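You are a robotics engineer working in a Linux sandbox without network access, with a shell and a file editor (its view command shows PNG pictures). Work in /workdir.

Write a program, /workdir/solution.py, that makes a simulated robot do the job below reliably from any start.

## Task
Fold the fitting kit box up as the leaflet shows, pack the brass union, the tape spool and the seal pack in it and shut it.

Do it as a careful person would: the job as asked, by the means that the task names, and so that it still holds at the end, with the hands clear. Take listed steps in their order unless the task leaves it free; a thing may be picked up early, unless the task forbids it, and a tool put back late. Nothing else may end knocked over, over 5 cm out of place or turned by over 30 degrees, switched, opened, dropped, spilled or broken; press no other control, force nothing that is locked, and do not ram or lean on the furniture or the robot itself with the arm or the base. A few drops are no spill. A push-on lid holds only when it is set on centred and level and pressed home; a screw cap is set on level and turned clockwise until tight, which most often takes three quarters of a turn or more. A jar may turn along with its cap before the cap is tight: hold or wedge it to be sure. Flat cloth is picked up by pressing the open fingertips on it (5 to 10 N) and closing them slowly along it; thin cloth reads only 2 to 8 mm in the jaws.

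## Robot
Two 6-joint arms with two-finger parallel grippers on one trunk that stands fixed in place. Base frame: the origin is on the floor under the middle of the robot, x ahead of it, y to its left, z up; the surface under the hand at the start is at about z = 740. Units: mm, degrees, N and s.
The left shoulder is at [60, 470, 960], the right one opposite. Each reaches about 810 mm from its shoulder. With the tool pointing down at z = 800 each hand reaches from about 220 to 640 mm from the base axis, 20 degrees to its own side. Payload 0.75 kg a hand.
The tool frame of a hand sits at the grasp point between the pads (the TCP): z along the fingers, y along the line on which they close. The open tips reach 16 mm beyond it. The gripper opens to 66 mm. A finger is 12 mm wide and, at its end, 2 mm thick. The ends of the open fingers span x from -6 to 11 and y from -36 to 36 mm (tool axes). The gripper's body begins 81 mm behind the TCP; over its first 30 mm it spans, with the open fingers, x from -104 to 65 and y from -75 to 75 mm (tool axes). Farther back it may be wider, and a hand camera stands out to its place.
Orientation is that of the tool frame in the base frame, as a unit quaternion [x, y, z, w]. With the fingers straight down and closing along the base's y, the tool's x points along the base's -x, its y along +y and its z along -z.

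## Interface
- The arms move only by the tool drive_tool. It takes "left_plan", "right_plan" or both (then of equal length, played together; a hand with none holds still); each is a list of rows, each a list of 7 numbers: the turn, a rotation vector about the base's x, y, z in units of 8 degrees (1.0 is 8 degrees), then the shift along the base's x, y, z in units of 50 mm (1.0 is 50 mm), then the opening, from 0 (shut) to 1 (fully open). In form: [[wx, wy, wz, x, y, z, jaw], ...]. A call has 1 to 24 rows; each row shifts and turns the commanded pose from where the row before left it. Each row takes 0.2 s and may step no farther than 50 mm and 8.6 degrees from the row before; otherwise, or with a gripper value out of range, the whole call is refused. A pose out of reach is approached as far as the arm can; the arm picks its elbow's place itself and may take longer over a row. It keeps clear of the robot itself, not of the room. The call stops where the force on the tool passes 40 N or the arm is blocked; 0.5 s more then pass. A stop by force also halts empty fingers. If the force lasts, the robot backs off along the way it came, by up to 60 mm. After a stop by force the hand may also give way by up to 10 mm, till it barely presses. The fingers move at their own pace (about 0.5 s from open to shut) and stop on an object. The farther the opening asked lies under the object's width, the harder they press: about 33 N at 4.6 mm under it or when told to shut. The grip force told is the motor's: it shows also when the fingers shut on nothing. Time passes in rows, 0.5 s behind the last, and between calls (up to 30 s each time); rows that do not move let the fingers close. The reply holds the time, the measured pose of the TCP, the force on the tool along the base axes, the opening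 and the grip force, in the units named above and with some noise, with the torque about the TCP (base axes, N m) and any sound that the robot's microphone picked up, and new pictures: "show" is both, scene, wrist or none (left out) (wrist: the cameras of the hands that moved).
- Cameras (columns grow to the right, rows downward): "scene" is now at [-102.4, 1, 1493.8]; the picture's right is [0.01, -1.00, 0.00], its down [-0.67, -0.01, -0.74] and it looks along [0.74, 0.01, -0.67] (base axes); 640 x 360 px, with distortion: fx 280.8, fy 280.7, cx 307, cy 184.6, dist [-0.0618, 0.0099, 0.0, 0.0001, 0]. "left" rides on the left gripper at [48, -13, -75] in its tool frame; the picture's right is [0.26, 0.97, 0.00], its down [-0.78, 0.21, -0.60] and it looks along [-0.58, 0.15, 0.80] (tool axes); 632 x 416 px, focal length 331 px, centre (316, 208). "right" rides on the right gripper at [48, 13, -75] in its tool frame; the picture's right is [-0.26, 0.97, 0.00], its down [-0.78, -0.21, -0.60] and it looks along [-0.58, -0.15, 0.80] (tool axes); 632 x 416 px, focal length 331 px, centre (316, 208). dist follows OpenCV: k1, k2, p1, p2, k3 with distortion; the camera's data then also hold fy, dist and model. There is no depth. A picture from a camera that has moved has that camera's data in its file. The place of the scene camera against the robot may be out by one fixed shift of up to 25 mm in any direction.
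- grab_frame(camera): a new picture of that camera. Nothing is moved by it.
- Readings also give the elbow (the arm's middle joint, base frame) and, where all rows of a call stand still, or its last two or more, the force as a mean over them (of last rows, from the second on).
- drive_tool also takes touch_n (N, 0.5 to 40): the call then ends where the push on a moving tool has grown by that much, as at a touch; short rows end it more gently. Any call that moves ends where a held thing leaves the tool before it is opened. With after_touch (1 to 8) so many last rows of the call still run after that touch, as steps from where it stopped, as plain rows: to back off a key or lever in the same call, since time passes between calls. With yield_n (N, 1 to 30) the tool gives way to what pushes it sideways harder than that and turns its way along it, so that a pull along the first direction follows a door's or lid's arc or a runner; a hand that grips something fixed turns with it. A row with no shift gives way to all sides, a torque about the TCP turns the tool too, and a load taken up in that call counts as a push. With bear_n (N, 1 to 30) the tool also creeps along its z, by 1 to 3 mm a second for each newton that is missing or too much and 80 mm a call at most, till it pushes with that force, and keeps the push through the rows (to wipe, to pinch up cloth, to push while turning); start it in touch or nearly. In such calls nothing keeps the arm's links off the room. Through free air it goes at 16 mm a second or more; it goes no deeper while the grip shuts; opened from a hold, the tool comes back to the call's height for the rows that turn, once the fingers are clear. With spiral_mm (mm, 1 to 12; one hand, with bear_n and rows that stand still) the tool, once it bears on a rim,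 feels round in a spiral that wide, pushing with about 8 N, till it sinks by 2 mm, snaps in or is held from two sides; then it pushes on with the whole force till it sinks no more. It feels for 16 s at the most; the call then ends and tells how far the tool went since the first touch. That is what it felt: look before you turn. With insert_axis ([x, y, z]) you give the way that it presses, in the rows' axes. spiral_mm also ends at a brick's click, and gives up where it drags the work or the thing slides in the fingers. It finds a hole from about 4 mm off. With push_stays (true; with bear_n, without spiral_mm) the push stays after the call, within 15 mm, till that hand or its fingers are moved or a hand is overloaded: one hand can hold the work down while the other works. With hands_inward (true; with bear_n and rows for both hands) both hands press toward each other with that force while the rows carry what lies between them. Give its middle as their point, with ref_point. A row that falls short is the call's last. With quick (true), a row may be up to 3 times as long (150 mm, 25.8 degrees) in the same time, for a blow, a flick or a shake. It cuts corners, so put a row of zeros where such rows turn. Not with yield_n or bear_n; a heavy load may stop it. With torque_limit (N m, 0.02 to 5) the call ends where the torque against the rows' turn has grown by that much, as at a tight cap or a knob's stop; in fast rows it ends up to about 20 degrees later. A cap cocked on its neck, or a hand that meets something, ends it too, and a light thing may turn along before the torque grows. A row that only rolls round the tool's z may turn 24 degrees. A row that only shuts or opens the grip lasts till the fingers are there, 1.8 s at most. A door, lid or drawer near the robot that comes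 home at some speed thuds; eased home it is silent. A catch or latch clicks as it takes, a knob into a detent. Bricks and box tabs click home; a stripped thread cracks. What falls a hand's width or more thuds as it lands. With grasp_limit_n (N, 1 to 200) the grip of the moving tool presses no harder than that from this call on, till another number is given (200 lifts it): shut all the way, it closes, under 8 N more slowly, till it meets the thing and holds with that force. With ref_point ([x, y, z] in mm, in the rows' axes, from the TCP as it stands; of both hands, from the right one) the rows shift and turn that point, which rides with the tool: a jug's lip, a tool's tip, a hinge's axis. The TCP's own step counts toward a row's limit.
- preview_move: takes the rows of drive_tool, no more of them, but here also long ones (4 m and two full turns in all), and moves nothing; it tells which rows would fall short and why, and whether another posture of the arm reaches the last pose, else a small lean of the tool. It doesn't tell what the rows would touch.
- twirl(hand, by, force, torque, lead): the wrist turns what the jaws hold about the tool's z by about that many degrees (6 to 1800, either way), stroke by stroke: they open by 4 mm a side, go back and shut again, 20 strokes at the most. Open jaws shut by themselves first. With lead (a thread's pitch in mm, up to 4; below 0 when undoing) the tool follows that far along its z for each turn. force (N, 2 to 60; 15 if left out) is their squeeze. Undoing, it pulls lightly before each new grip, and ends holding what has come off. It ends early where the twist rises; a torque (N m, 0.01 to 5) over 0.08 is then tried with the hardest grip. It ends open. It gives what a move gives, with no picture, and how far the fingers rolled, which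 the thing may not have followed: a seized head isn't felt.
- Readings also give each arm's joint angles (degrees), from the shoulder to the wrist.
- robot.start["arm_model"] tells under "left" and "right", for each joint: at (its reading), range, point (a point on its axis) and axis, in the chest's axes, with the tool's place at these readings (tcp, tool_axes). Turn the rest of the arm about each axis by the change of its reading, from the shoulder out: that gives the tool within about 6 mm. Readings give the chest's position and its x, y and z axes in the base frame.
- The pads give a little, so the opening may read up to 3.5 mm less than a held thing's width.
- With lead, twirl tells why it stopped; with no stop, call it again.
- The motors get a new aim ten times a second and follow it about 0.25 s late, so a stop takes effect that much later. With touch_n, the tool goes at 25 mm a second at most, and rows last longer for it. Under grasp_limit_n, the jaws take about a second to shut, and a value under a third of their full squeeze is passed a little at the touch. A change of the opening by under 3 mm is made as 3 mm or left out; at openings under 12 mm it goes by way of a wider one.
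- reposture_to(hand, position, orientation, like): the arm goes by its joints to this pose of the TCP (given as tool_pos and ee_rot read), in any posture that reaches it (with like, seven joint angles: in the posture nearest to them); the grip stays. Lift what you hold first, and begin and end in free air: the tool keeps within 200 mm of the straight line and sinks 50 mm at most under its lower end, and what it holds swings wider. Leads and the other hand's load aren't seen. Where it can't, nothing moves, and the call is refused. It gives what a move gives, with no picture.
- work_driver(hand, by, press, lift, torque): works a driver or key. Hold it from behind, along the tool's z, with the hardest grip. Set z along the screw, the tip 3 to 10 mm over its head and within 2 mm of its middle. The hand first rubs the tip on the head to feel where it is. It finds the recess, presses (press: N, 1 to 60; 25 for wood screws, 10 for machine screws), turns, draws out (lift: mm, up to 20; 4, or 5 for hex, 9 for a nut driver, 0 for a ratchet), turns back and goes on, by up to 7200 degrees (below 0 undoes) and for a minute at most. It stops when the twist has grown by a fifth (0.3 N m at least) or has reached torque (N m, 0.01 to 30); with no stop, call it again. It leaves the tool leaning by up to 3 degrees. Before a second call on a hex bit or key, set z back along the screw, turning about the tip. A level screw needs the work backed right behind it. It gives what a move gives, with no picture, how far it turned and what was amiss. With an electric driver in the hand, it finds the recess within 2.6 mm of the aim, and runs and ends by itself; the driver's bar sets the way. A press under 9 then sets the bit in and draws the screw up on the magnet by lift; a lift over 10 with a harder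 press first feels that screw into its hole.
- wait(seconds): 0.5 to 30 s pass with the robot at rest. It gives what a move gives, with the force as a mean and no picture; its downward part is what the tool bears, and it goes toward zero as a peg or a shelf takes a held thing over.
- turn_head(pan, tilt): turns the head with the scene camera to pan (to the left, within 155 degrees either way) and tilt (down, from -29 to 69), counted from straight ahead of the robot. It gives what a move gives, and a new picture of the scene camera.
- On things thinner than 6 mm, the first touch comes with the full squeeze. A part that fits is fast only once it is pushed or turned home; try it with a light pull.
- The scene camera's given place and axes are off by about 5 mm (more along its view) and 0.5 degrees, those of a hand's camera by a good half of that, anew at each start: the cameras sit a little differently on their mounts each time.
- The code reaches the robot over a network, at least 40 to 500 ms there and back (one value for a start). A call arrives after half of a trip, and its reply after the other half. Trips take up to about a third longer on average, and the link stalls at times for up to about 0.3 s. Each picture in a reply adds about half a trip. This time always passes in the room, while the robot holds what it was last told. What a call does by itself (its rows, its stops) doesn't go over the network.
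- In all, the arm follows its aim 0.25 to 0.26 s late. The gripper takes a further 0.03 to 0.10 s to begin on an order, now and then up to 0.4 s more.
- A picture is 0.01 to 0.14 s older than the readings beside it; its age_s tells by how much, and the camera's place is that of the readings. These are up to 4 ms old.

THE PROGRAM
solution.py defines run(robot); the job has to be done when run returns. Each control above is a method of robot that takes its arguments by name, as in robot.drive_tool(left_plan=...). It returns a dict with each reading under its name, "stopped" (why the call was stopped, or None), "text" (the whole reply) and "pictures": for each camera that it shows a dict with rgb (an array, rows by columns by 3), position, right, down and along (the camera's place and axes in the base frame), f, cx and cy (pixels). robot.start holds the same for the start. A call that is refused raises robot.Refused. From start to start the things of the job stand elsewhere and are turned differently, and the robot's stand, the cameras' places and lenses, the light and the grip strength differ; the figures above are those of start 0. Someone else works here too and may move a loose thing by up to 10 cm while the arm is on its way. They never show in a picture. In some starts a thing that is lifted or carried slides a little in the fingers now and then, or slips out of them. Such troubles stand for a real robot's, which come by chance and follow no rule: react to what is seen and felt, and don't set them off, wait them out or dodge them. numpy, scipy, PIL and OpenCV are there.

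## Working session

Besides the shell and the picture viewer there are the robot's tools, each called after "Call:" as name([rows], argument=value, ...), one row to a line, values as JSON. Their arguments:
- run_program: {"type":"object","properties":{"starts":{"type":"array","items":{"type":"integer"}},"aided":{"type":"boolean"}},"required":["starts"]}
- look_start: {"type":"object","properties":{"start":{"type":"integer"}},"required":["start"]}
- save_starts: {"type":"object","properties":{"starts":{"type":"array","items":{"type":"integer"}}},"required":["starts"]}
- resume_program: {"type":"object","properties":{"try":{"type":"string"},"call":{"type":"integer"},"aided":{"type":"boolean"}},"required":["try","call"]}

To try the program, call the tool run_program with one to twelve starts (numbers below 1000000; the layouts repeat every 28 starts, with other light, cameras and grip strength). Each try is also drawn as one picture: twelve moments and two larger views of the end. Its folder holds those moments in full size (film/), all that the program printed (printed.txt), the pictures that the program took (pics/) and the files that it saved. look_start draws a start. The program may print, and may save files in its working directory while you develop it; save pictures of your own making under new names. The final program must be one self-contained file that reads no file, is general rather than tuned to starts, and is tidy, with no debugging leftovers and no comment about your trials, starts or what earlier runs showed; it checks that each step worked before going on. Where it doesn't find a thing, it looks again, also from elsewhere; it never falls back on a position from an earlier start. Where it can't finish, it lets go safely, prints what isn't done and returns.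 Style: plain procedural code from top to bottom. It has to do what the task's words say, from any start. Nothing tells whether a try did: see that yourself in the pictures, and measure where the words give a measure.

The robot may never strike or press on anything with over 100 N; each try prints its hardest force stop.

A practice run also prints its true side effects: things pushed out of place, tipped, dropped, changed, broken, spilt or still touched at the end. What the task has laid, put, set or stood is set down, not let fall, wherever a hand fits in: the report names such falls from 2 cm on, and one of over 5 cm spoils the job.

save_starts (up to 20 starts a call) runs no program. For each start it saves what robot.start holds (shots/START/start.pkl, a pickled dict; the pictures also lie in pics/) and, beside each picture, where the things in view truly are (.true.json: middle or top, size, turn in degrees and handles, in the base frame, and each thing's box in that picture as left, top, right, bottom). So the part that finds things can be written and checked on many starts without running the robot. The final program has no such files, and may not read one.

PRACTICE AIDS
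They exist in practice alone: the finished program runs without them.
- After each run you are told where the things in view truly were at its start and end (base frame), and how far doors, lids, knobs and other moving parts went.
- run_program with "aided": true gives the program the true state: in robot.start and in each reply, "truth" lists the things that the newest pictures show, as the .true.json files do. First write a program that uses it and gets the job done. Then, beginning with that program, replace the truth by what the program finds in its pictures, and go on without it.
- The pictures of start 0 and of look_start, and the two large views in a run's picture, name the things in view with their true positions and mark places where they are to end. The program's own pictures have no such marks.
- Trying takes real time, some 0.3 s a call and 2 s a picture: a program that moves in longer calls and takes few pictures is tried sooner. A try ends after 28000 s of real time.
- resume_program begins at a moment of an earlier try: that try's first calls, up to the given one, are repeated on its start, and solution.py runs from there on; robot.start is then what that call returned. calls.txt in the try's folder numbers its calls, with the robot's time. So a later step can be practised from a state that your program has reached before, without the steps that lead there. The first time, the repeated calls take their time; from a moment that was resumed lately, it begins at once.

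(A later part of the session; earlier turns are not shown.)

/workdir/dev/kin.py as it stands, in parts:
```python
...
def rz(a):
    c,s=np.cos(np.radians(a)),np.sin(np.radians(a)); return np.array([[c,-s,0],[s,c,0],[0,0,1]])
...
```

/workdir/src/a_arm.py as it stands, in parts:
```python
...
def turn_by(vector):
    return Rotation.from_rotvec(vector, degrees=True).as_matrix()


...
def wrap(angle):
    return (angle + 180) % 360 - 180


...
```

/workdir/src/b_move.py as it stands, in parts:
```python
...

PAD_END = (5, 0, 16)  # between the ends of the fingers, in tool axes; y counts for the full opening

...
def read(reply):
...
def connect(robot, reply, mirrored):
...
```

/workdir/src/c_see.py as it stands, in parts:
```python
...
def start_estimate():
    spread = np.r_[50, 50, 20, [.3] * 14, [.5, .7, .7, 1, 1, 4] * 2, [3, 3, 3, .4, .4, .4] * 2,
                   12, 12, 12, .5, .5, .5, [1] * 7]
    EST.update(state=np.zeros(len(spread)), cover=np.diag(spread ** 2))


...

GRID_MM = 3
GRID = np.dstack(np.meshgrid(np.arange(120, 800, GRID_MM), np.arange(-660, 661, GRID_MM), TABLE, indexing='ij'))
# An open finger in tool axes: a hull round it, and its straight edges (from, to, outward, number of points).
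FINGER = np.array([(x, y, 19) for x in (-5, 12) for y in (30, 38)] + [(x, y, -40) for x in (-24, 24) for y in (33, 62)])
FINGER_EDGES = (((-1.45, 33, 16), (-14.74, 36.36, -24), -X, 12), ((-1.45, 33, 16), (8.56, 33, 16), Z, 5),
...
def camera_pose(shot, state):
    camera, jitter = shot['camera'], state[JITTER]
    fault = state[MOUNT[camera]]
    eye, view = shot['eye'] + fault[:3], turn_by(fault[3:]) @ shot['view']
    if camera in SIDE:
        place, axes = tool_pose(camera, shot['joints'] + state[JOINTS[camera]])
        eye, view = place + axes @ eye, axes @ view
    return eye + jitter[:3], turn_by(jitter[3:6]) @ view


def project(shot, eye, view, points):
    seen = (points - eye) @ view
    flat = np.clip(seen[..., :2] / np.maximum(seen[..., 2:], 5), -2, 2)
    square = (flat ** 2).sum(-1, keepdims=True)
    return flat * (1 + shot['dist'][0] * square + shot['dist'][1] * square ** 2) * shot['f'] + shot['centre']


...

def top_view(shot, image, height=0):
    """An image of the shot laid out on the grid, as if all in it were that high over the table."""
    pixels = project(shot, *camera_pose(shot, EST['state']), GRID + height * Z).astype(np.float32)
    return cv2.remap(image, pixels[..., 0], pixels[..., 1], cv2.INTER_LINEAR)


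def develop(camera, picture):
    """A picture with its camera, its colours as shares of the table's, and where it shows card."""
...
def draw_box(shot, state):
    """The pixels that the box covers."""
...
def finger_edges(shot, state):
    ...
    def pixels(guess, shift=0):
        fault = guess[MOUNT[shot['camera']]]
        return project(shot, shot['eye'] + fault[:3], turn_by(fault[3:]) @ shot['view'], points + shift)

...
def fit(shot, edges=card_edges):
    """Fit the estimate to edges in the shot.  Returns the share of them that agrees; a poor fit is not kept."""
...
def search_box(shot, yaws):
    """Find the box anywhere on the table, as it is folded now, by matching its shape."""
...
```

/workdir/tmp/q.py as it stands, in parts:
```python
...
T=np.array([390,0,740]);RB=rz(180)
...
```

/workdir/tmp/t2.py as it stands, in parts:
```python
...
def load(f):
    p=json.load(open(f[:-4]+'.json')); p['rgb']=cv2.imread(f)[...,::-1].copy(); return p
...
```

```bash
cd /workdir; for r in 030 031 032 033 034 035 036 037 038 039 041 043 044 045 046 047 048 049 050 051; do echo "=== $r"; awk '/^def main/,0' runs/${r}_start13/solution.py | grep -v '^STATE' | head -12 | cut -c1-260; done; cat shots/13/pics/000_scene.true.json | python3 -c "
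import json,sys
d=json.load(sys.stdin); print(d.keys())
for t in d['things']: print(t)" | cut -c1-330
```

```text
=== 030
def main():
    h='left'; R=lambda t:tool(90,t,-90); fw=np.array([0,1.,0]); up=np.array([0,0,1.])
    for f in range(60,91,10):
        c,s=cs(f); t=np.interp(f,[0,30,60,90],[40,25,12,0]); y=-74.7+33*c+1.5*s
        way(h,(0,y,52.5-33*s+1.5*c),R(t),force=-6*up*c,jaw=(y+83)/cs(t)[0]/66,mm=6)
        r=go(1); st(f'f{f}','l')
    way(h,jaw=0.05); go(2); st('pinched','l')
    for z in (14,8):
        way(h,(0,-76,z),force=(0,0,-5 if z>10 else -12),rows=2); go(1); st('down','l')
    way(h,jaw=.2,force=(0,0,0),rows=3); go(1); st('open','l')
    way(h,jaw=.5,rows=3); go(1); st('open','l'); pic('left')
=== 031
def main():
    h='left'; R=lambda t:tool(90,t,-90); fw=np.array([0,1.,0]); up=np.array([0,0,1.])
    push(h,(0,-68,64),-3*up,R=R(35),jaw=.45,mm=4); go(); st('at','lr')
    for F in (8,13,18):
        push(h,(0,-66,55),-F*up-fw,jaw=.35,rows=3); go(2); st(f'F{F}','lr')
    wait(3); st('waited')
    push(h,(0,-64,68),0*up,jaw=.5,mm=4); go(); st('eased','l')
    push(h,(0,-50,68),0*up,jaw=.8,mm=4)
    for f in range(0,91,10):
        c,s=cs(f); t=np.interp(f,[0,30,60,90],[40,25,12,0]); y=-74.7+33*c+1.5*s
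        push(h,(0,y-1,52.5-33*s+1.5*c),-5*up*c,R=R(t),jaw=(y+83)/cs(t)[0]/66,mm=6)
        if f in (0,30,60,70,80,90): r=go(1); st(f'f{f}','lr' if r['stopped'] else 'l')
=== 032
def main():
    h='left'; m=1
    def at(a,F,rows=1):
        c,s=cs(a); push(h,(m*(81.5+38*c+1.5*s),-20,1.5+38*s-1.5*c),F*np.array([-m*s,0,c]),mm=8,rows=rows)
    def free(tag):
        at(110,2); at(80,0); at(65,0); go(); st(tag)
    def bend(F=6,a=140): at(90,1); at(115,3); at(135,4.5); at(a,F,2); go()
    free('first')
    for i in range(4): bend(); st('b'); free('cyc')
    bend(); wait(30); st('30'); free('after30')
    bend(); wait(30); wait(30); wait(30); st('90'); free('after90')
    bend(13,150); st('b','l'); free('quick')
=== 033
def main():
    h='left'; m=1
    def at(a,F,rows=1):
        c,s=cs(a); push(h,(m*(81.5+38*c+1.5*s),-20,1.5+38*s-1.5*c),F*np.array([-m*s,0,c]),mm=8,rows=rows)
    def free(tag):
        at(110,2); at(80,0); at(65,0); go(); st(tag)
    def bend(F=6,a=140): at(90,1); at(115,3); at(135,4.5); at(a,F,2); go()
    free('first')
    for i in range(4): bend(); st('b'); free('cyc')
    bend(); wait(30); st('30'); free('after30')
    bend(); wait(30); wait(30); wait(30); st('90'); free('after90')
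    bend(13,150); st('b','l'); free('quick')
=== 034
def main():
    setbox()
    fold_side(1,8,150,11)
    swing('left',(-60,-80,110),tool(90,25,180)); swing('right',(0,70,90),tool(-90,20,180)); go()
    fold_side(-1,8,150,13)
    hold('right',(0,110,3),tool(-90,20,180)); go(); setbox()
    fold_ear(1,-1); setbox(); fold_ear(-1,-1)
    unhold('right',110); hold('left',(0,-110,3),tool(90,20,180),up=110); go(); setbox()
    fold_ear(1,1); setbox(); fold_ear(-1,1); pic('scene')
    unhold('left',110); hold('right',(0,30,3),tool(-90,27,180),up=110); go(); setbox(); st('held')
    fold_front(); roll_front()
=== 035
def main():
    setbox()
    hold('right',(0,110,3),tool(-90,20,180)); go(); setbox()
    fold_ear(1,-1); setbox(); fold_ear(-1,-1)
    unhold('right',110); hold('left',(0,-110,3),tool(90,20,180),up=110); go(); setbox()
    fold_ear(1,1); setbox(); fold_ear(-1,1); pic('scene')
    unhold('left',110); hold('right',(0,30,3),tool(-90,27,180),up=110); go(); setbox(); st('held')
    fold_front(); roll_front()
=== 036
def main():
    setbox()
    hold('right',(0,110,3),tool(-90,20,180)); go(); setbox()
    fold_ear(1,-1); setbox(); fold_ear(-1,-1)
    unhold('right',110); hold('left',(0,-110,3),tool(90,20,180),up=110); go(); setbox()
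    fold_ear(1,1); setbox(); fold_ear(-1,1); pic('scene')
    unhold('left',110); hold('right',(0,30,3),tool(-90,27,180),up=110); go(); setbox(); st('held')
    fold_front(); roll_front()
=== 037
def main():
    setbox()
    hold('right',(0,110,3),tool(-90,20,180)); go(); setbox()
    fold_ear(1,-1); setbox(); fold_ear(-1,-1)
    unhold('right',110); hold('left',(0,-110,3),tool(90,20,180),up=110); go(); setbox()
    fold_ear(1,1); setbox(); fold_ear(-1,1); pic('scene')
    unhold('left',110); hold('right',(0,30,3),tool(-90,27,180),up=110); go(); setbox(); st('held')
    fold_front(); roll_front()
=== 038
def main():
    setbox()
    slide('left',(10,-85,3)); BOX['t']=BOX['t']+[-8,-22,0]; setbox(); print(BOX['t'])
    way('left',force=(0,0,-PRESS),rows=2); go()
    fold_ear(-1,1); pic('scene')
    unhold('left',110); hold('right',(0,30,3),tool(-90,27,180),up=110); go(); setbox(); st('held')
    fold_front(); roll_front()
=== 039
def main():
    setbox(); st('start','l')
    h='left'; R=lambda t:tool(90,t,-90); fw=np.array([0,1.,0]); up=np.array([0,0,1.])
    push(h,None,-5*fw,jaw=.5,R=R(5),rows=4); go(1); st('opened','l')
    for y,z in ((-62,22),(-66,23),(-70,24),(-73,24)):
        push(h,(0,y,z),-6*fw+2*up,mm=2); go(1); st(f'y{y}','l')
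    push(h,None,-10*fw+2*up,rows=2); go(1); st('more','l')
    push(h,None,0*up,jaw=0.05,rows=4); go(2); st('pinched','l')
    push(h,None,-6*up,rows=2); go(2); st('down','l')
    push(h,None,0*up,jaw=.4,rows=3); go(1); st('open','l'); pic('left')
=== 041
def main():
    setbox(); st('start','l')
    h='left'; up=np.array([0,0,1.])
    way(h,tip_at(h,aim=True)[0]+up*62,mm=15); go(); st('up','l')
    swing(h,(0,-77,75),tool(90,0,180),(5,0,16),0); way(h,(0,-77,56),mm=5); go(1); st('touch','l')
    for F in (5,10,15,20,25):
        way(h,(0,-77,55),force=-F*up,rows=2); go(1); st(f'F{F}','l')
    unhold(h,60); go(); st('free'); pic('left')
=== 043
def main():
    setbox(); st('start')
    unhold('right',110); go(); swing('right',(0,300,150),tool(-90,10,90)); hold('left',(0,-10,3),tool(90,25,180),up=90); go(); setbox()
    raise_back(); setbox()
    fold_wing(1); setbox(); fold_wing(-1); setbox(); fold_flap()
=== 044
def main():
    setbox(); st('start','r'); pic('right')
    h='right'; out=Y; up=Z; hinge=np.array([0,81.5,0]); length=247.5; edge=hinge+out*length; F=9
    push(h,edge-out,-5*out-2*up,mm=4); go(1); st('a','r'); push(h,None,-F*out-up,rows=3); go(1); st('b','r')
    for a in (1,2,4,8,12,16,20,24,28,32):
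        c,s=cs(a); r=out*c+up*s; push(h,hinge+length*r,-F*out+up*min(a,6)/4,mm=10); go(); st(f'a{a}','r')
=== 045
def main():
    setbox(); st('start')
    rehold(30)
    raise_back(); setbox()
    if ANG.get('bw',0)<35 and S['r']['time_s']>0: return
    rehold(-15)
    fold_wing(1); setbox(); fold_wing(-1); setbox(); fold_flap()
=== 046
def main():
    setbox(); st('start')
    raise_back(); setbox()
    if (ANG.get('bw',0)<33 or abs(ANG.get('fl',0))>8) and S['r']['time_s']>0: return
    rehold(-15)
    fold_wing(1); setbox(); fold_wing(-1); setbox(); fold_flap()
=== 047
def main():
    setbox(); st('start')
    unhold('right',110); go(); swing('right',(0,250,200),tool(-90,30,90)); go(); grip_tray()
    raise_back(); setbox()
    if (ANG.get('bw',0)<33 or abs(ANG.get('fl',0))>8) and S['r']['time_s']>0: return
    fold_wing(1); setbox(); fold_wing(-1); setbox(); fold_flap()
=== 048
def main():
    setbox(); st('start')
    crease_wing(-1); setbox(); crease_wing(1)
=== 049
def main():
    setbox(); st('start')
    crease_wing(-1); setbox(); crease_wing(1); setbox(); fold_flap(top=110); setbox()
    way('left',force=0*Z,rows=2); way('left',jaw=.5,rows=3); way('left',(0,-78,90)); go(); st('off'); setbox()
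    close_lid(); setbox(); tuck()
=== 050
def main():
    setbox(); st('start')
    fold_flap(top=108,b1=38); setbox()
    way('left',force=0*Z,rows=2); way('left',jaw=.5,rows=3); way('left',(0,-78,90)); go(); st('off'); setbox()
    close_lid(); setbox(); tuck()
=== 051
def main():
    setbox(); st('start')
    close_lid(); setbox(); tuck()
dict_keys(['time_s', 'things'])
{'name': 'fitting kit box', 'centre': [434.0, 18.0, 741.0], 'size': [163.0, 163.0, 3.0], 'yaw': -168.0, 'tilt': 0, 'foot_top_z': [740.0, 743.0], 'box': [277, 157, 343, 211]}
{'name': 'brass union', 'centre': [547.0, 306.0, 752.0], 'size': [38.0, 38.0, 25.0], 'yaw': -64.0, 'tilt': 0, 'foot_top_z': [740.0, 765.0], 'box': [210, 143, 223, 156]}
{'name': 'fitting kit box inside', 'top': [435.0, 16.0, 743.0], 'size': [136.0, 126.0], 'yaw': -168.0}
{'name': 'tape spool', 'centre': [466.0, 386.0, 749.0], 'size': [52.0, 52.0, 18.0], 'yaw': 74.0, 'tilt': 0, 'foot_top_z': [740.0, 758.0], 'box': [176, 161, 195, 178]}
{'name': 'seal pack', 'centre': [347.0, -353.0, 751.0], 'size': [62.0, 42.0, 22.0], 'yaw': 55.0, 'tilt': 0, 'foot_top_z': [740.0, 762.0], 'box': [429, 195, 459, 221]}
{'name': 'fitting kit box right back ear', 'centre': [351.0, -109.0, 741.0], 'handles': [[360.0, -129.0, 741.0]], 'moves': 'turns', 'axis': [-0.98, -0.2, 0.0], 'pivot': [345.0, -81.0, 741.0], 'now': 0.0, 'shut_open': [90.0, 0.0], 'box': [342, 199, 366, 216]}
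{'name': 'fitting kit box right front ear', 'centre': [308.0, 101.0, 741.0], 'handles': [[307.0, 124.0, 741.0]], 'moves': 'turns', 'axis': [0.98, 0.2, 0.0], 'pivot': [313.0, 72.0, 741.0], 'now': -0.0, 'shut_open': [90.0, 0.0], 'box': [264, 211, 288, 228]}
{'name': 'fitting kit box right lid wing', 'centre': [383.0, -210.0, 741.0], 'handles': [[370.0, -225.0, 741.0]], 'moves': 'turns', 'axis': [-0.2, 0.98, 0.0], 'pivot': [401.0, -203.0, 741.0], 'now': 0.0, 'shut_open': [90.0, 0.0], 'box': [363, 189, 410, 207]}
{'name': 'fitting kit box inner wall', 'centre': [401.0, 179.0, 741.0], 'handles': [[397.0, 196.0, 741.0]], 'moves': 'turns', 'axis': [0.98, 0.2, 0.0], 'pivot': [406.0, 154.0, 741.0], 'now': -0.0, 'shut_open': [90.0, 0.0], 'box': [241, 167, 263, 214]}
{'name': 'fitting kit box wall top', 'centre': [407.0, 151.0, 741.0], 'moves': 'turns', 'axis': [0.98, 0.2, 0.0], 'pivot': [407.0, 148.0, 741.0], 'now': -0.0, 'shut_open': [90.0, 0.0], 'box': [258, 167, 266, 213]}
{'name': 'fitting kit box right side', 'centre': [329.0, -4.0, 741.0], 'moves': 'turns', 'axis': [-0.2, 0.98, 0.0], 'pivot': [354.0, 1.0, 741.0], 'now': -0.0, 'shut_open': [90.0, 0.0], 'box': [285, 201, 347, 226]}
{'name': 'fitting kit box front wall', 'centre': [412.0, 123.0, 741.0], 'moves': 'turns', 'axis': [0.98, 0.2, 0.0], 'pivot': [418.0, 98.0, 741.0], 'now': -0.0, 'shut_open': [90.0, 0.0], 'box': [260, 164, 284, 213]}
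{'name': 'fitting kit box back wall', 'centre': [456.0, -87.0, 741.0], 'moves': 'turns', 'axis': [-0.98, -0.2, 0.0], 'pivot': [451.0, -62.0, 741.0], 'now': -0.0, 'shut_open': [90.0, 0.0], 'box': [330, 155, 361, 201]}
{'name': 'fitting kit box lid', 'centre': [477.0, -187.0, 741.0], 'moves': 'turns', 'axis': [-0.98, -0.2, 0.0], 'pivot': [461.0, -112.0, 741.0], 'now': 0.0, 'shut_open': [90.0, 0.0], 'box': [347, 149, 412, 197]}
{'name': 'fitting kit box left front ear', 'centre': [517.0, 145.0, 741.0], 'handles': [[503.0, 165.0, 741.0]], 'moves': 'turns', 'axis': [0.98, 0.2, 0.0], 'pivot': [524.0, 116.0, 741.0], 'now': -0.0, 'shut_open': [90.0, 0.0], 'box': [257, 152, 278, 167]}
{'name': 'fitting kit box lid flap', 'centre': [497.0, -283.0, 741.0], 'handles': [[499.0, -296.0, 741.0]], 'moves': 'turns', 'axis': [-0.98, -0.2, 0.0], 'pivot': [492.0, -262.0, 741.0], 'now': 0.0, 'shut_open': [90.0, 0.0], 'box': [395, 150, 423, 187]}
```

View /workdir/runs/052_start13/film.png

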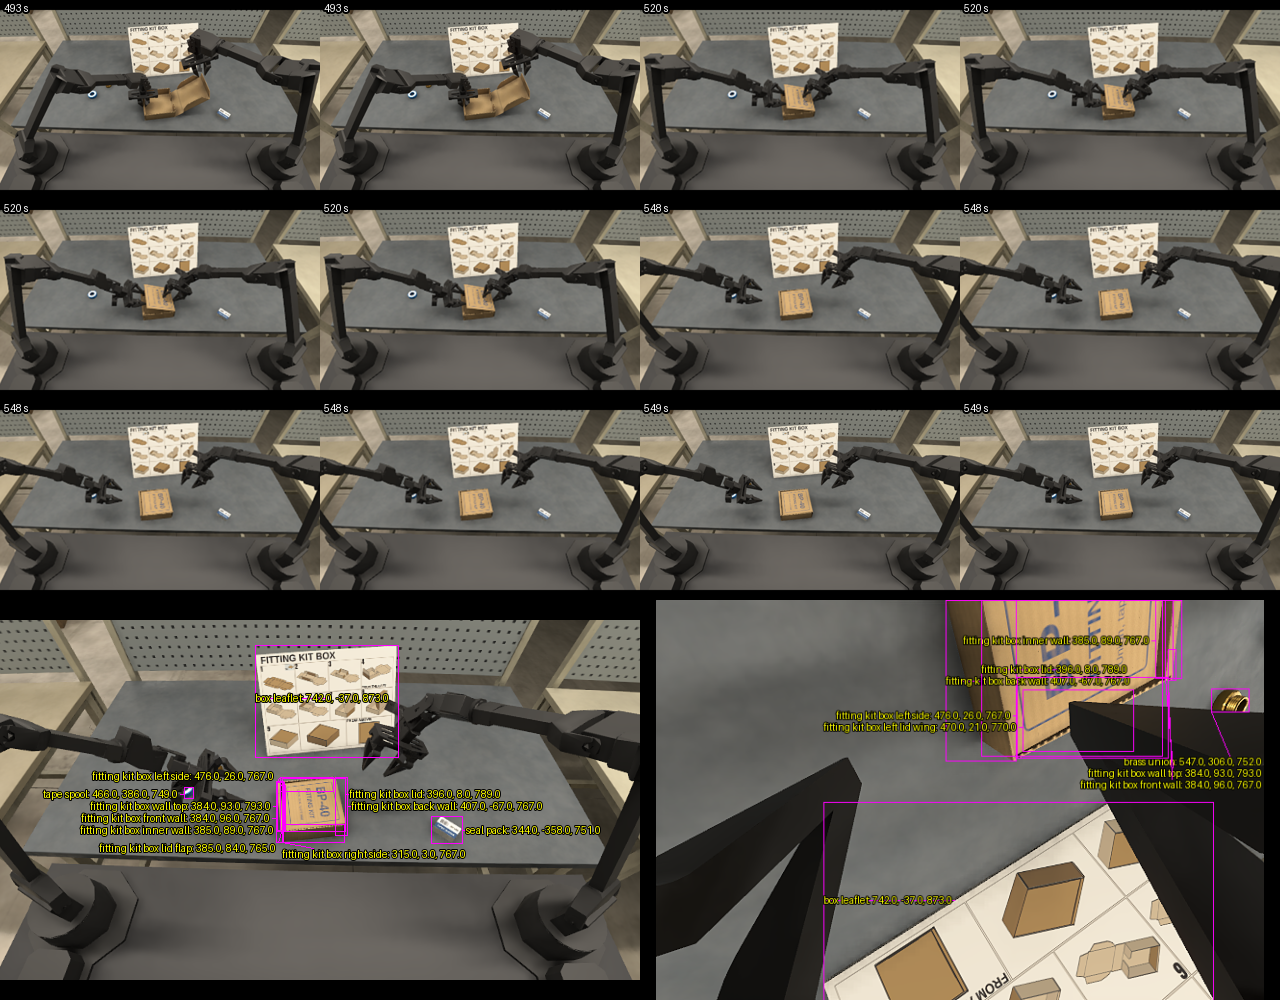

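View /workdir/tmp/scenes0.png

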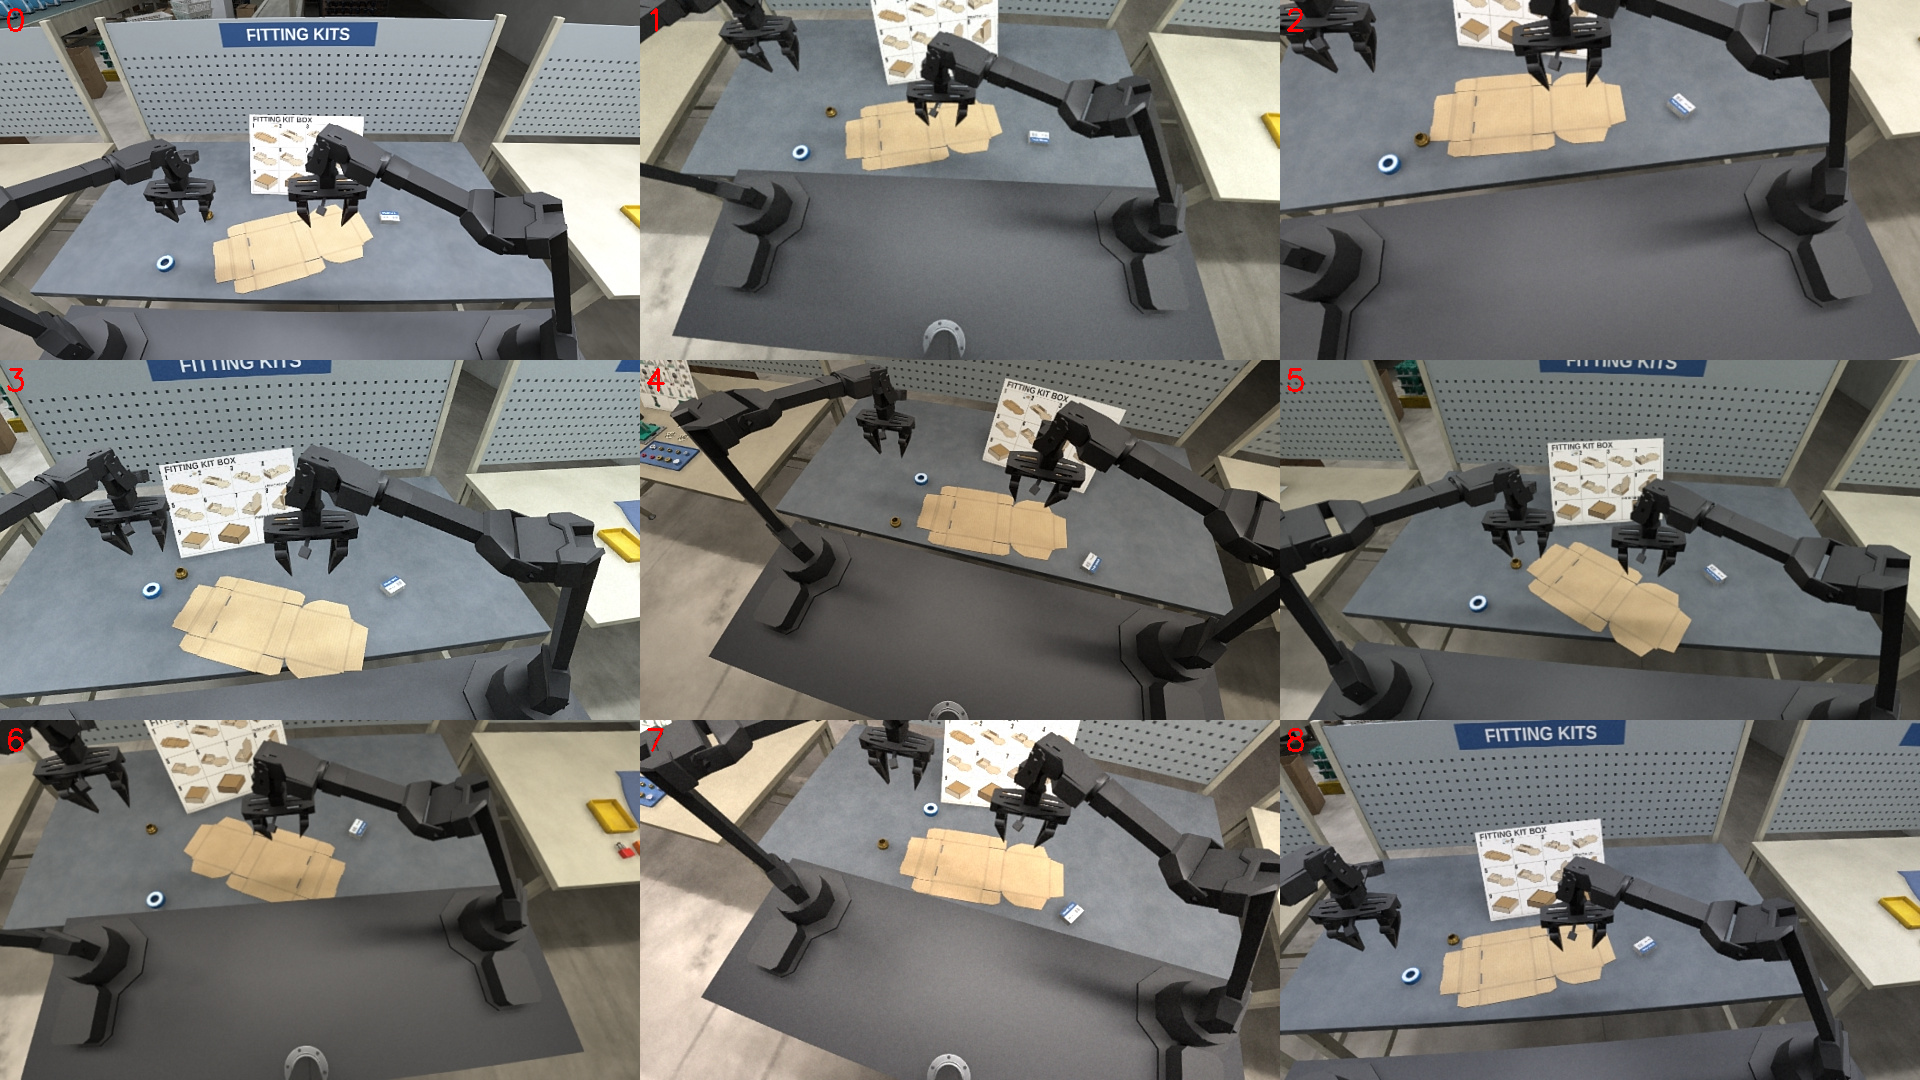

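```bash
cd /workdir; cat > tmp/t5.py <<'E'
import pickle,json,sys,time,glob
exec(''.join(open(f'src/{n}.py').read() for n in ('a_arm','b_move','c_see')))
np.set_printoptions(linewidth=220,suppress=True,precision=0)
ims=[]
for s in range(28):
    st=pickle.load(open(f'shots/{s}/start.pkl','rb')); T={x['name']:x for x in json.load(open(f'shots/{s}/pics/000_scene.true.json'))['things']}
    b=T['fitting kit box']; start_estimate(); connect(None,st,False)
    shot=develop('scene',st['pictures']['scene']); tv=top_view(shot,shot['light'])
    cols=(abs(GRID[0,:,1])<400); prof=np.median(tv[:,cols],1); xs=GRID[:,0,0]
    i=np.argmin(np.where((xs>190)&(xs<340),np.roll(prof,2)-np.roll(prof,-2),9))
    L=T.get('box leaflet',{})
    f=lambda n:(np.int32(T[n]['centre'][:2]).tolist() if n in T else None)
    print(s,'box',f('fitting kit box'),int(b['yaw']%360),'edge',xs[i],'d',int(b['centre'][0]-xs[i]),'leaf',f('box leaflet'),L.get('yaw'),'U',f('brass union'),'S',f('tape spool'),'P',f('seal pack'),'f',int(shot['f']),st['head pan, tilt'])
print(L)
E
python3 tmp/t5.py
```

```text
0 box [427, 121] 198 edge 252.0 d 175 leaf None None U [558, 373] S [355, 453] P [548, -279] f 280 [0.5, 42.3]
1 box [390, 172] 192 edge 225.0 d 165 leaf None None U [458, 434] S [288, 491] P [378, -278] f 263 [3.0, 64.7]
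2 box [462, 145] 177 edge 237.0 d 225 leaf None None U [397, 356] S [334, 432] P [406, -334] f 335 [-7.8, 64.7]
3 box [397, 87] 158 edge 243.0 d 154 leaf None None U [585, 289] S [526, 367] P [453, -349] f 315 [-7.5, 44.0]
4 box [398, 68] 184 edge 240.0 d 158 leaf None None U [304, 326] S [521, 303] P [315, -339] f 252 [15.0, 61.0]
5 box [487, 70] 150 edge 285.0 d 202 leaf None None U [534, 309] S [367, 380] P [542, -339] f 303 [4.6, 45.6]
6 box [352, 32] 335 edge 324.0 d 28 leaf None None U [537, 477] S [256, 415] P [468, -232] f 270 [-5.1, 64.9]
7 box [367, 135] 186 edge 270.0 d 97 leaf None None U [359, 409] S [556, 307] P [288, -223] f 269 [17.2, 63.5]
8 box [484, 187] 188 edge 306.0 d 178 leaf None None U [583, 369] S [448, 462] P [502, -245] f 312 [-4.7, 42.3]
9 box [426, 31] 198 edge 246.0 d 180 leaf None None U [550, 282] S [458, 366] P [653, -314] f 267 [-13.0, 51.5]
10 box [474, 144] 179 edge 291.0 d 183 leaf None None U [611, 360] S [436, 420] P [439, -268] f 252 [-6.0, 38.5]
11 box [400, -36] 334 edge 252.0 d 148 leaf None None U [524, 330] S [330, 307] P [425, -298] f 318 [12.0, 54.8]
12 box [436, 48] 193 edge 228.0 d 208 leaf None None U [517, 301] S [355, 296] P [507, -359] f 277 [-7.1, 57.4]
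13 box [434, 18] 192 edge 237.0 d 197 leaf None None U [547, 306] S [466, 386] P [347, -353] f 318 [1.6, 54.3]
14 box [450, -3] 157 edge 285.0 d 165 leaf None None U [643, 214] S [505, 273] P [468, -439] f 334 [-9.4, 59.0]
15 box [401, 95] 160 edge 237.0 d 164 leaf None None U [613, 299] S [445, 389] P [396, -283] f 305 [-10.0, 56.6]
16 box [375, 116] 159 edge 264.0 d 111 leaf None None U [532, 298] S [363, 408] P [397, -334] f 253 [16.9, 43.1]
17 box [456, 99] 162 edge 294.0 d 162 leaf None None U [516, 366] S [434, 344] P [463, -337] f 312 [5.1, 42.0]
18 box [443, 64] 190 edge 252.0 d 191 leaf None None U [438, 319] S [319, 321] P [566, -357] f 306 [3.4, 43.6]
19 box [449, 83] 140 edge 279.0 d 170 leaf None None U [592, 338] S [417, 389] P [442, -318] f 272 [4.0, 55.0]
20 box [478, 57] 182 edge 294.0 d 184 leaf None None U [471, 266] S [542, 311] P [643, -386] f 321 [-5.0, 46.7]
21 box [444, 56] 157 edge 246.0 d 198 leaf None None U [635, 219] S [350, 292] P [510, -378] f 290 [5.6, 41.2]
22 box [421, 74] 168 edge 243.0 d 178 leaf None None U [582, 278] S [474, 316] P [325, -431] f 283 [-19.9, 67.6]
23 box [440, 42] 204 edge 240.0 d 200 leaf None None U [359, 323] S [517, 305] P [341, -443] f 253 [-15.7, 61.0]
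24 box [395, 72] 185 edge 246.0 d 149 leaf None None U [505, 430] S [321, 335] P [501, -303] f 276 [-4.0, 62.1]
25 box [485, 13] 168 edge 288.0 d 197 leaf None None U [369, 277] S [674, 222] P [389, -405] f 257 [4.7, 43.5]
26 box [436, 149] 183 edge 255.0 d 181 leaf None None U [541, 429] S [402, 417] P [376, -369] f 272 [10.0, 56.2]
27 box [436, 106] 195 edge 255.0 d 181 leaf None None U [448, 377] S [586, 318] P [526, -326] f 257 [13.4, 60.9]
{}
```

```bash
cd /workdir; cat > tmp/t6.py <<'E'
import pickle,json,sys,time,glob
exec(''.join(open(f'src/{n}.py').read() for n in ('a_arm','b_move','c_see')))
cols=[]
for s in range(28):
    st=pickle.load(open(f'shots/{s}/start.pkl','rb')); T={x['name']:x for x in json.load(open(f'shots/{s}/pics/000_scene.true.json'))['things']}
    start_estimate(); connect(None,st,False)
    shot=develop('scene',st['pictures']['scene']); c=[]
    for n in ('brass union','tape spool','seal pack'):
        G=np.dstack(np.meshgrid(np.arange(55,-55,-1.)+T[n]['centre'][0],np.arange(55,-55,-1.)+T[n]['centre'][1],755.,indexing='ij'))
        px=project(shot,*camera_pose(shot,EST['state']),G).astype('f4'); c.append(cv2.remap(shot['rgb'].astype('f4'),px[...,0],px[...,1],cv2.INTER_LINEAR))
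    cols.append(np.vstack(c))
im=np.vstack([np.hstack(cols[:14]),np.hstack(cols[14:])]); cv2.imwrite('tmp/a.png',(im*110).clip(0,255).astype('u1')[...,::-1])
E
python3 tmp/t6.py
```

```text
(no output)
```

View /workdir/tmp/a.png

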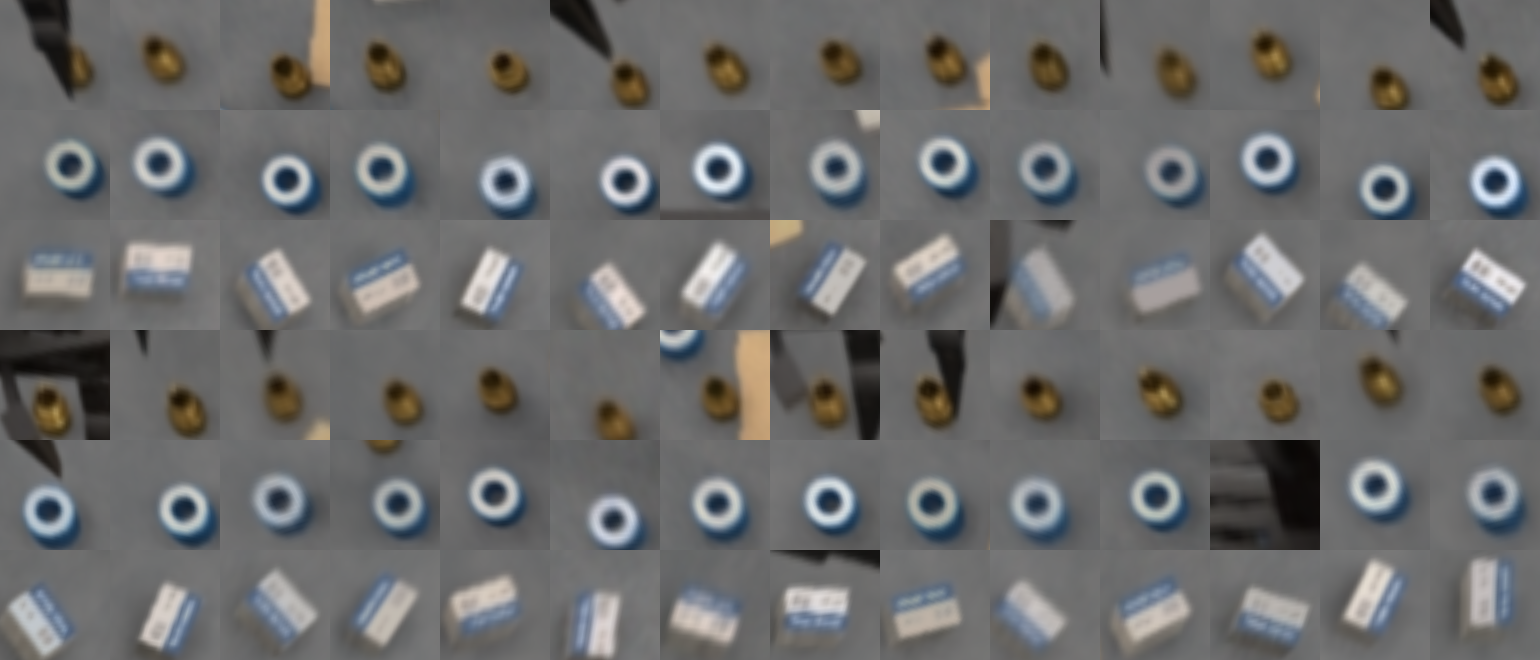

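```bash
cd /workdir; python3 - <<'E'
import re
s=open('src/b_move.py').read()
s=s.replace("PAD_END = (5, 0, 16)","PAD_END = (3.5, 0, 16)")
open('src/b_move.py','w').write(s)
s=open('src/c_see.py').read()
s=s.replace("[.5, .7, .7, 1, 1, 4] * 2","[.9, .7, .7, 1.2, 1.2, 4] * 2")
s=s.replace("eye, view = shot['eye'] + fault[:3], turn_by(fault[3:]) @ shot['view']","eye, view = shot['eye'] + fault[:3], shot['view'] @ turn_by(fault[3:])")
s=s.replace("project(shot, shot['eye'] + fault[:3], turn_by(fault[3:]) @ shot['view'], points + shift)","project(shot, shot['eye'] + fault[:3], shot['view'] @ turn_by(fault[3:]), points + shift)")
s=s.replace("[(x, y, -40) for x in (-24, 24) for y in (33, 62)])","[(x, y, -52) for x in (-28, 30) for y in (33, 66)])")
s=s.replace('''GRID_MM = 3
GRID = np.dstack(np.meshgrid(np.arange(120, 800, GRID_MM), np.arange(-660, 661, GRID_MM), TABLE, indexing='ij'))
''','''def make_grid(x, y, half_x, half_y, mm):
    """Points on the table round x and y; rows run along x."""
    return np.dstack(np.meshgrid(x + np.arange(-half_x, half_x + .1, mm), y + np.arange(-half_y, half_y + .1, mm),
                                 TABLE, indexing='ij'))


GRID_MM = 3
GRID = make_grid(460, 0, 339, 660, GRID_MM)
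''')
s=s.replace('''def top_view(shot, image, height=0):
    """An image of the shot laid out on the grid, as if all in it were that high over the table."""
    pixels = project(shot, *camera_pose(shot, EST['state']), GRID + height * Z).astype(np.float32)''','''def top_view(shot, image, grid=GRID):
    """An image of the shot laid out on the grid."""
    pixels = project(shot, *camera_pose(shot, EST['state']), grid).astype(np.float32)''')
open('src/c_see.py','w').write(s)
E
cat > src/d_find.py <<'E'


# ---------------------------------------------------------------- finding the box and the parts

# For each part: height of its pattern over the table, half its length, its width between the jaws.
PARTS = {'brass union': (11, 19, 36), 'tape spool': (18, 26, 52), 'seal pack': (22, 37, 42)}
BRASS, WHITE, BLUE, HOLE = (-.4, .5), (.45, 0), (-.1, -.5), (-.45, -.3)  # lighter and warmer than the table


def part_pattern(name, yaw, mm):
    """The part's look from above, and the area in which it counts."""
    reach = int((PARTS[name][1] + 7) / mm) * mm
    x, y = np.moveaxis(make_grid(0, 0, reach, reach, mm)[..., :2] @ rz(yaw)[:2, :2], 2, 0)
    radius = np.hypot(x, y)
    if name == 'brass union':
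        beyond, rings = radius - 19, [(radius < 19, BRASS)]
    elif name == 'tape spool':
        beyond, rings = radius - 26, [(radius < 26, BLUE), (radius < 21.5, WHITE), (radius < 10.5, HOLE)]
    else:
        beyond = np.maximum(abs(x) - 31, abs(y) - 21)
        rings = [(beyond < 0, WHITE), ((beyond < 0) & (y > 6), BLUE)]
    pattern = np.zeros(x.shape + (2,), np.float32)
    for where, colour in rings:
        pattern[where] = colour
    return cv2.GaussianBlur(pattern, (0, 0), 1), np.float32(beyond < 7)


def match_part(shot, name, grid):
    """The best match of the part on the grid: its score from 0 to 1, x, y and yaw."""
    mm = grid[1, 0, 0] - grid[0, 0, 0]
    free = shot['clear'] * (1 - cv2.dilate(draw_box(shot, EST['state']), np.ones((3, 3))))
    image = np.dstack([shot['light'] - 1, shot['warm']]).clip(-.5, .5) * free[..., None]
    image = top_view(shot, image.astype(np.float32), grid + PARTS[name][0] * Z)
    best = (0, 0, 0, 0)
    for yaw in range(0, 360, int(2 * mm + 1)) if name == 'seal pack' else [0]:
        pattern, area = part_pattern(name, yaw, mm)
        energy = cv2.matchTemplate((image ** 2).sum(2) + .004, area, cv2.TM_CCORR)
        scores = cv2.matchTemplate(image, pattern, cv2.TM_CCORR) / np.sqrt(energy * (pattern ** 2).sum())
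        _, score, _, (column, row) = cv2.minMaxLoc(scores)
        best = max(best, (score, *grid[row + len(area) // 2, column + len(area) // 2, :2], yaw))
    return best
E
cat > tmp/t7.py <<'E'
import pickle,json,sys,time,glob
exec(''.join(open(f'src/{n}.py').read() for n in ('a_arm','b_move','c_see','d_find')))
np.set_printoptions(linewidth=220,suppress=True,precision=0)
for s in range(28):
    st=pickle.load(open(f'shots/{s}/start.pkl','rb')); T={x['name']:x for x in json.load(open(f'shots/{s}/pics/000_scene.true.json'))['things']}
    start_estimate(); connect(None,st,False)
    shot=develop('scene',st['pictures']['scene']); search_box(shot,range(0,360,4)); fit(shot); d=EST['state'][:2]-T['fitting kit box']['centre'][:2]; o=f'{s} '
    t=time.time()
    for n in PARTS:
        m=match_part(shot,n,GRID); o+=f"| {m[0]:.2f} {np.array(m[1:3])-T[n]['centre'][:2]-d} "
        if n=='seal pack': o+=f"{wrap(m[3]-T[n]['yaw']):.0f}"
        p=project(shot,*camera_pose(shot,EST['state']),np.array([m[1],m[2],755])); sh=dict(shot,clear=cv2.circle(shot['clear'].copy(),tuple(np.int32(p)),15,0,-1)); m=match_part(sh,n,GRID); o+=f" 2nd {m[0]:.2f} {np.array(m[1:3])}"
    print(o,f'{time.time()-t:.1f}')
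E
python3 tmp/t7.py
```

```text
0 | 0.81 [-8. -7.]  2nd 0.73 [754.  30.]| 0.69 [ 0. -3.]  2nd 0.32 [ 583. -279.]| 0.84 [-1.  0.] -1 2nd 0.59 [688. 222.] 1.5
1 | 0.88 [-4. -1.]  2nd 0.68 [ 640. -372.]| 0.76 [-2. -1.]  2nd 0.36 [ 388. -282.]| 0.83 [ 1. -0.] -3 2nd 0.58 [610. 261.] 1.5
2 | 0.90 [1. 1.]  2nd 0.73 [736. 117.]| 0.75 [ 1. -0.]  2nd 0.35 [ 409. -336.]| 0.86 [1. 1.] 4 2nd 0.58 [733. 264.] 1.2
3 | 0.89 [-5. -4.]  2nd 0.74 [715. 126.]| 0.71 [ 0. -1.]  2nd 0.32 [ 472. -336.]| 0.84 [-2. -2.] -2 2nd 0.59 [661. 300.] 1.3
4 | 0.92 [-4. -4.]  2nd 0.75 [754. -75.]| 0.80 [ 1. -2.]  2nd 0.40 [ 319. -348.]| 0.86 [0. 1.] 0 2nd 0.61 [ 706. -351.] 1.2
5 | 0.91 [-2. -4.]  2nd 0.80 [244. 345.]| 0.76 [6. 3.]  2nd 0.34 [ 535. -348.]| 0.86 [-4.  2.] -2 2nd 0.55 [730.  57.] 1.3
6 | 0.88 [-5. -5.]  2nd 0.73 [700. 207.]| 0.79 [ 3. -0.]  2nd 0.43 [ 475. -237.]| 0.88 [-2.  2.] 1 2nd 0.58 [607. 357.] 1.8
7 | 0.91 [ 0. -1.]  2nd 0.74 [679. 117.]| 0.75 [ 1. -1.]  2nd 0.37 [ 289. -234.]| 0.87 [-1.  1.] 1 2nd 0.62 [619. 276.] 1.5
8 | 0.89 [-6. -3.]  2nd 0.80 [244. 372.]| 0.75 [-0. -0.]  2nd 0.32 [ 520. -252.]| 0.86 [-0.  2.] -3 2nd 0.56 [682. 258.] 1.5
9 | 0.90 [-2. -3.]  2nd 0.75 [730. -24.]| 0.73 [6. 0.]  2nd 0.39 [ 652. -312.]| 0.87 [-3. -1.] -3 2nd 0.64 [595. 123.] 1.8
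10 | 0.90 [-1. -2.]  2nd 0.80 [247. 366.]| 0.72 [3. 1.]  2nd 0.36 [ 430. -270.]| 0.87 [-0.  2.] -3 2nd 0.63 [676. 222.] 1.2
11 | 0.87 [ 2. -2.]  2nd 0.71 [706.  87.]| 0.79 [4. 0.]  2nd 0.45 [ 433. -297.]| 0.87 [-1.  2.] -2 2nd 0.62 [718. 264.] 1.5
12 | 0.89 [-6. -4.]  2nd 0.76 [685.  54.]| 0.75 [-0. -2.]  2nd 0.39 [ 499. -360.]| 0.89 [ 1. -1.] 0 2nd 0.61 [619. 198.] 1.7
13 | 0.89 [-8. -5.]  2nd 0.73 [676.   0.]| 0.79 [-2. -1.]  2nd 0.43 [ 337. -369.]| 0.89 [ 3. -3.] 1 2nd 0.58 [592. 117.] 1.7
14 | 0.83 [-9. -5.]  2nd 0.78 [229. 201.]| 0.78 [ 0. -1.]  2nd 0.45 [ 454. -435.]| 0.89 [-5.  0.] 2 2nd 0.61 [640.  87.] 1.6
15 | 0.89 [-5. -5.]  2nd 0.74 [733.  30.]| 0.75 [ 1. -2.]  2nd 0.37 [ 397. -297.]| 0.86 [-1. -2.] -2 2nd 0.59 [685. 180.] 1.2
16 | 0.92 [-4. -2.]  2nd 0.69 [682.  24.]| 0.78 [0. 2.]  2nd 0.43 [ 403. -336.]| 0.89 [ 2. -3.] 0 2nd 0.60 [634. -60.] 1.2
17 | 0.90 [-2. -1.]  2nd 0.80 [238. 378.]| 0.76 [-1.  0.]  2nd 0.36 [ 457. -342.]| 0.87 [0. 0.] -5 2nd 0.60 [715. 324.] 1.3
18 | 0.90 [-4. -2.]  2nd 0.72 [ 697. -102.]| 0.73 [ 1. -1.]  2nd 0.32 [ 577. -363.]| 0.86 [ 0. -1.] 3 2nd 0.58 [733. 210.] 1.6
19 | 0.89 [-7. -3.]  2nd 0.79 [223. 270.]| 0.80 [-0. -3.]  2nd 0.40 [ 433. -318.]| 0.86 [2. 2.] 7 2nd 0.58 [715. 309.] 1.6
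20 | 0.90 [-4. -1.]  2nd 0.80 [235. 318.]| 0.76 [-0. -1.]  2nd 0.34 [ 661. -393.]| 0.84 [1. 0.] 0 2nd 0.58 [682. 246.] 1.5
21 | 0.88 [-6. -1.]  2nd 0.71 [223. 597.]| 0.78 [-0. -2.]  2nd 0.42 [ 514. -387.]| 0.89 [2. 2.] -4 2nd 0.57 [685. 108.] 1.3
22 | 0.85 [-7. -2.]  2nd 0.71 [763.  84.]| 0.67 [ 2. -1.]  2nd 0.35 [ 349. -411.]| 0.83 [1. 2.] 2 2nd 0.58 [ 664. -138.] 1.2
23 | 0.88 [-1. -2.]  2nd 0.71 [709.  51.]| 0.79 [0. 1.]  2nd 0.40 [ 331. -444.]| 0.88 [-1. -1.] 1 2nd 0.61 [628. 225.] 1.2
24 | 0.86 [3. 3.]  2nd 0.74 [760. 168.]| 0.73 [1. 2.]  2nd 0.34 [ 526. -321.]| 0.86 [-2.  1.] -4 2nd 0.61 [733. 345.] 1.2
25 | 0.93 [-3. -2.]  2nd 0.81 [226. 324.]| 0.39 [-281. -622.]  2nd 0.28 [394. 396.]| 0.88 [-2. -1.] -2 2nd 0.60 [649. -15.] 1.1
26 | 0.87 [-2. -4.]  2nd 0.71 [685. 132.]| 0.76 [ 2. -1.]  2nd 0.35 [ 370. -396.]| 0.85 [ 1. -1.] -1 2nd 0.57 [616. 279.] 1.4
27 | 0.89 [-7. -2.]  2nd 0.72 [766. 183.]| 0.77 [-1. -0.]  2nd 0.39 [ 541. -336.]| 0.90 [5. 2.] -4 2nd 0.60 [757. 318.] 1.4
```

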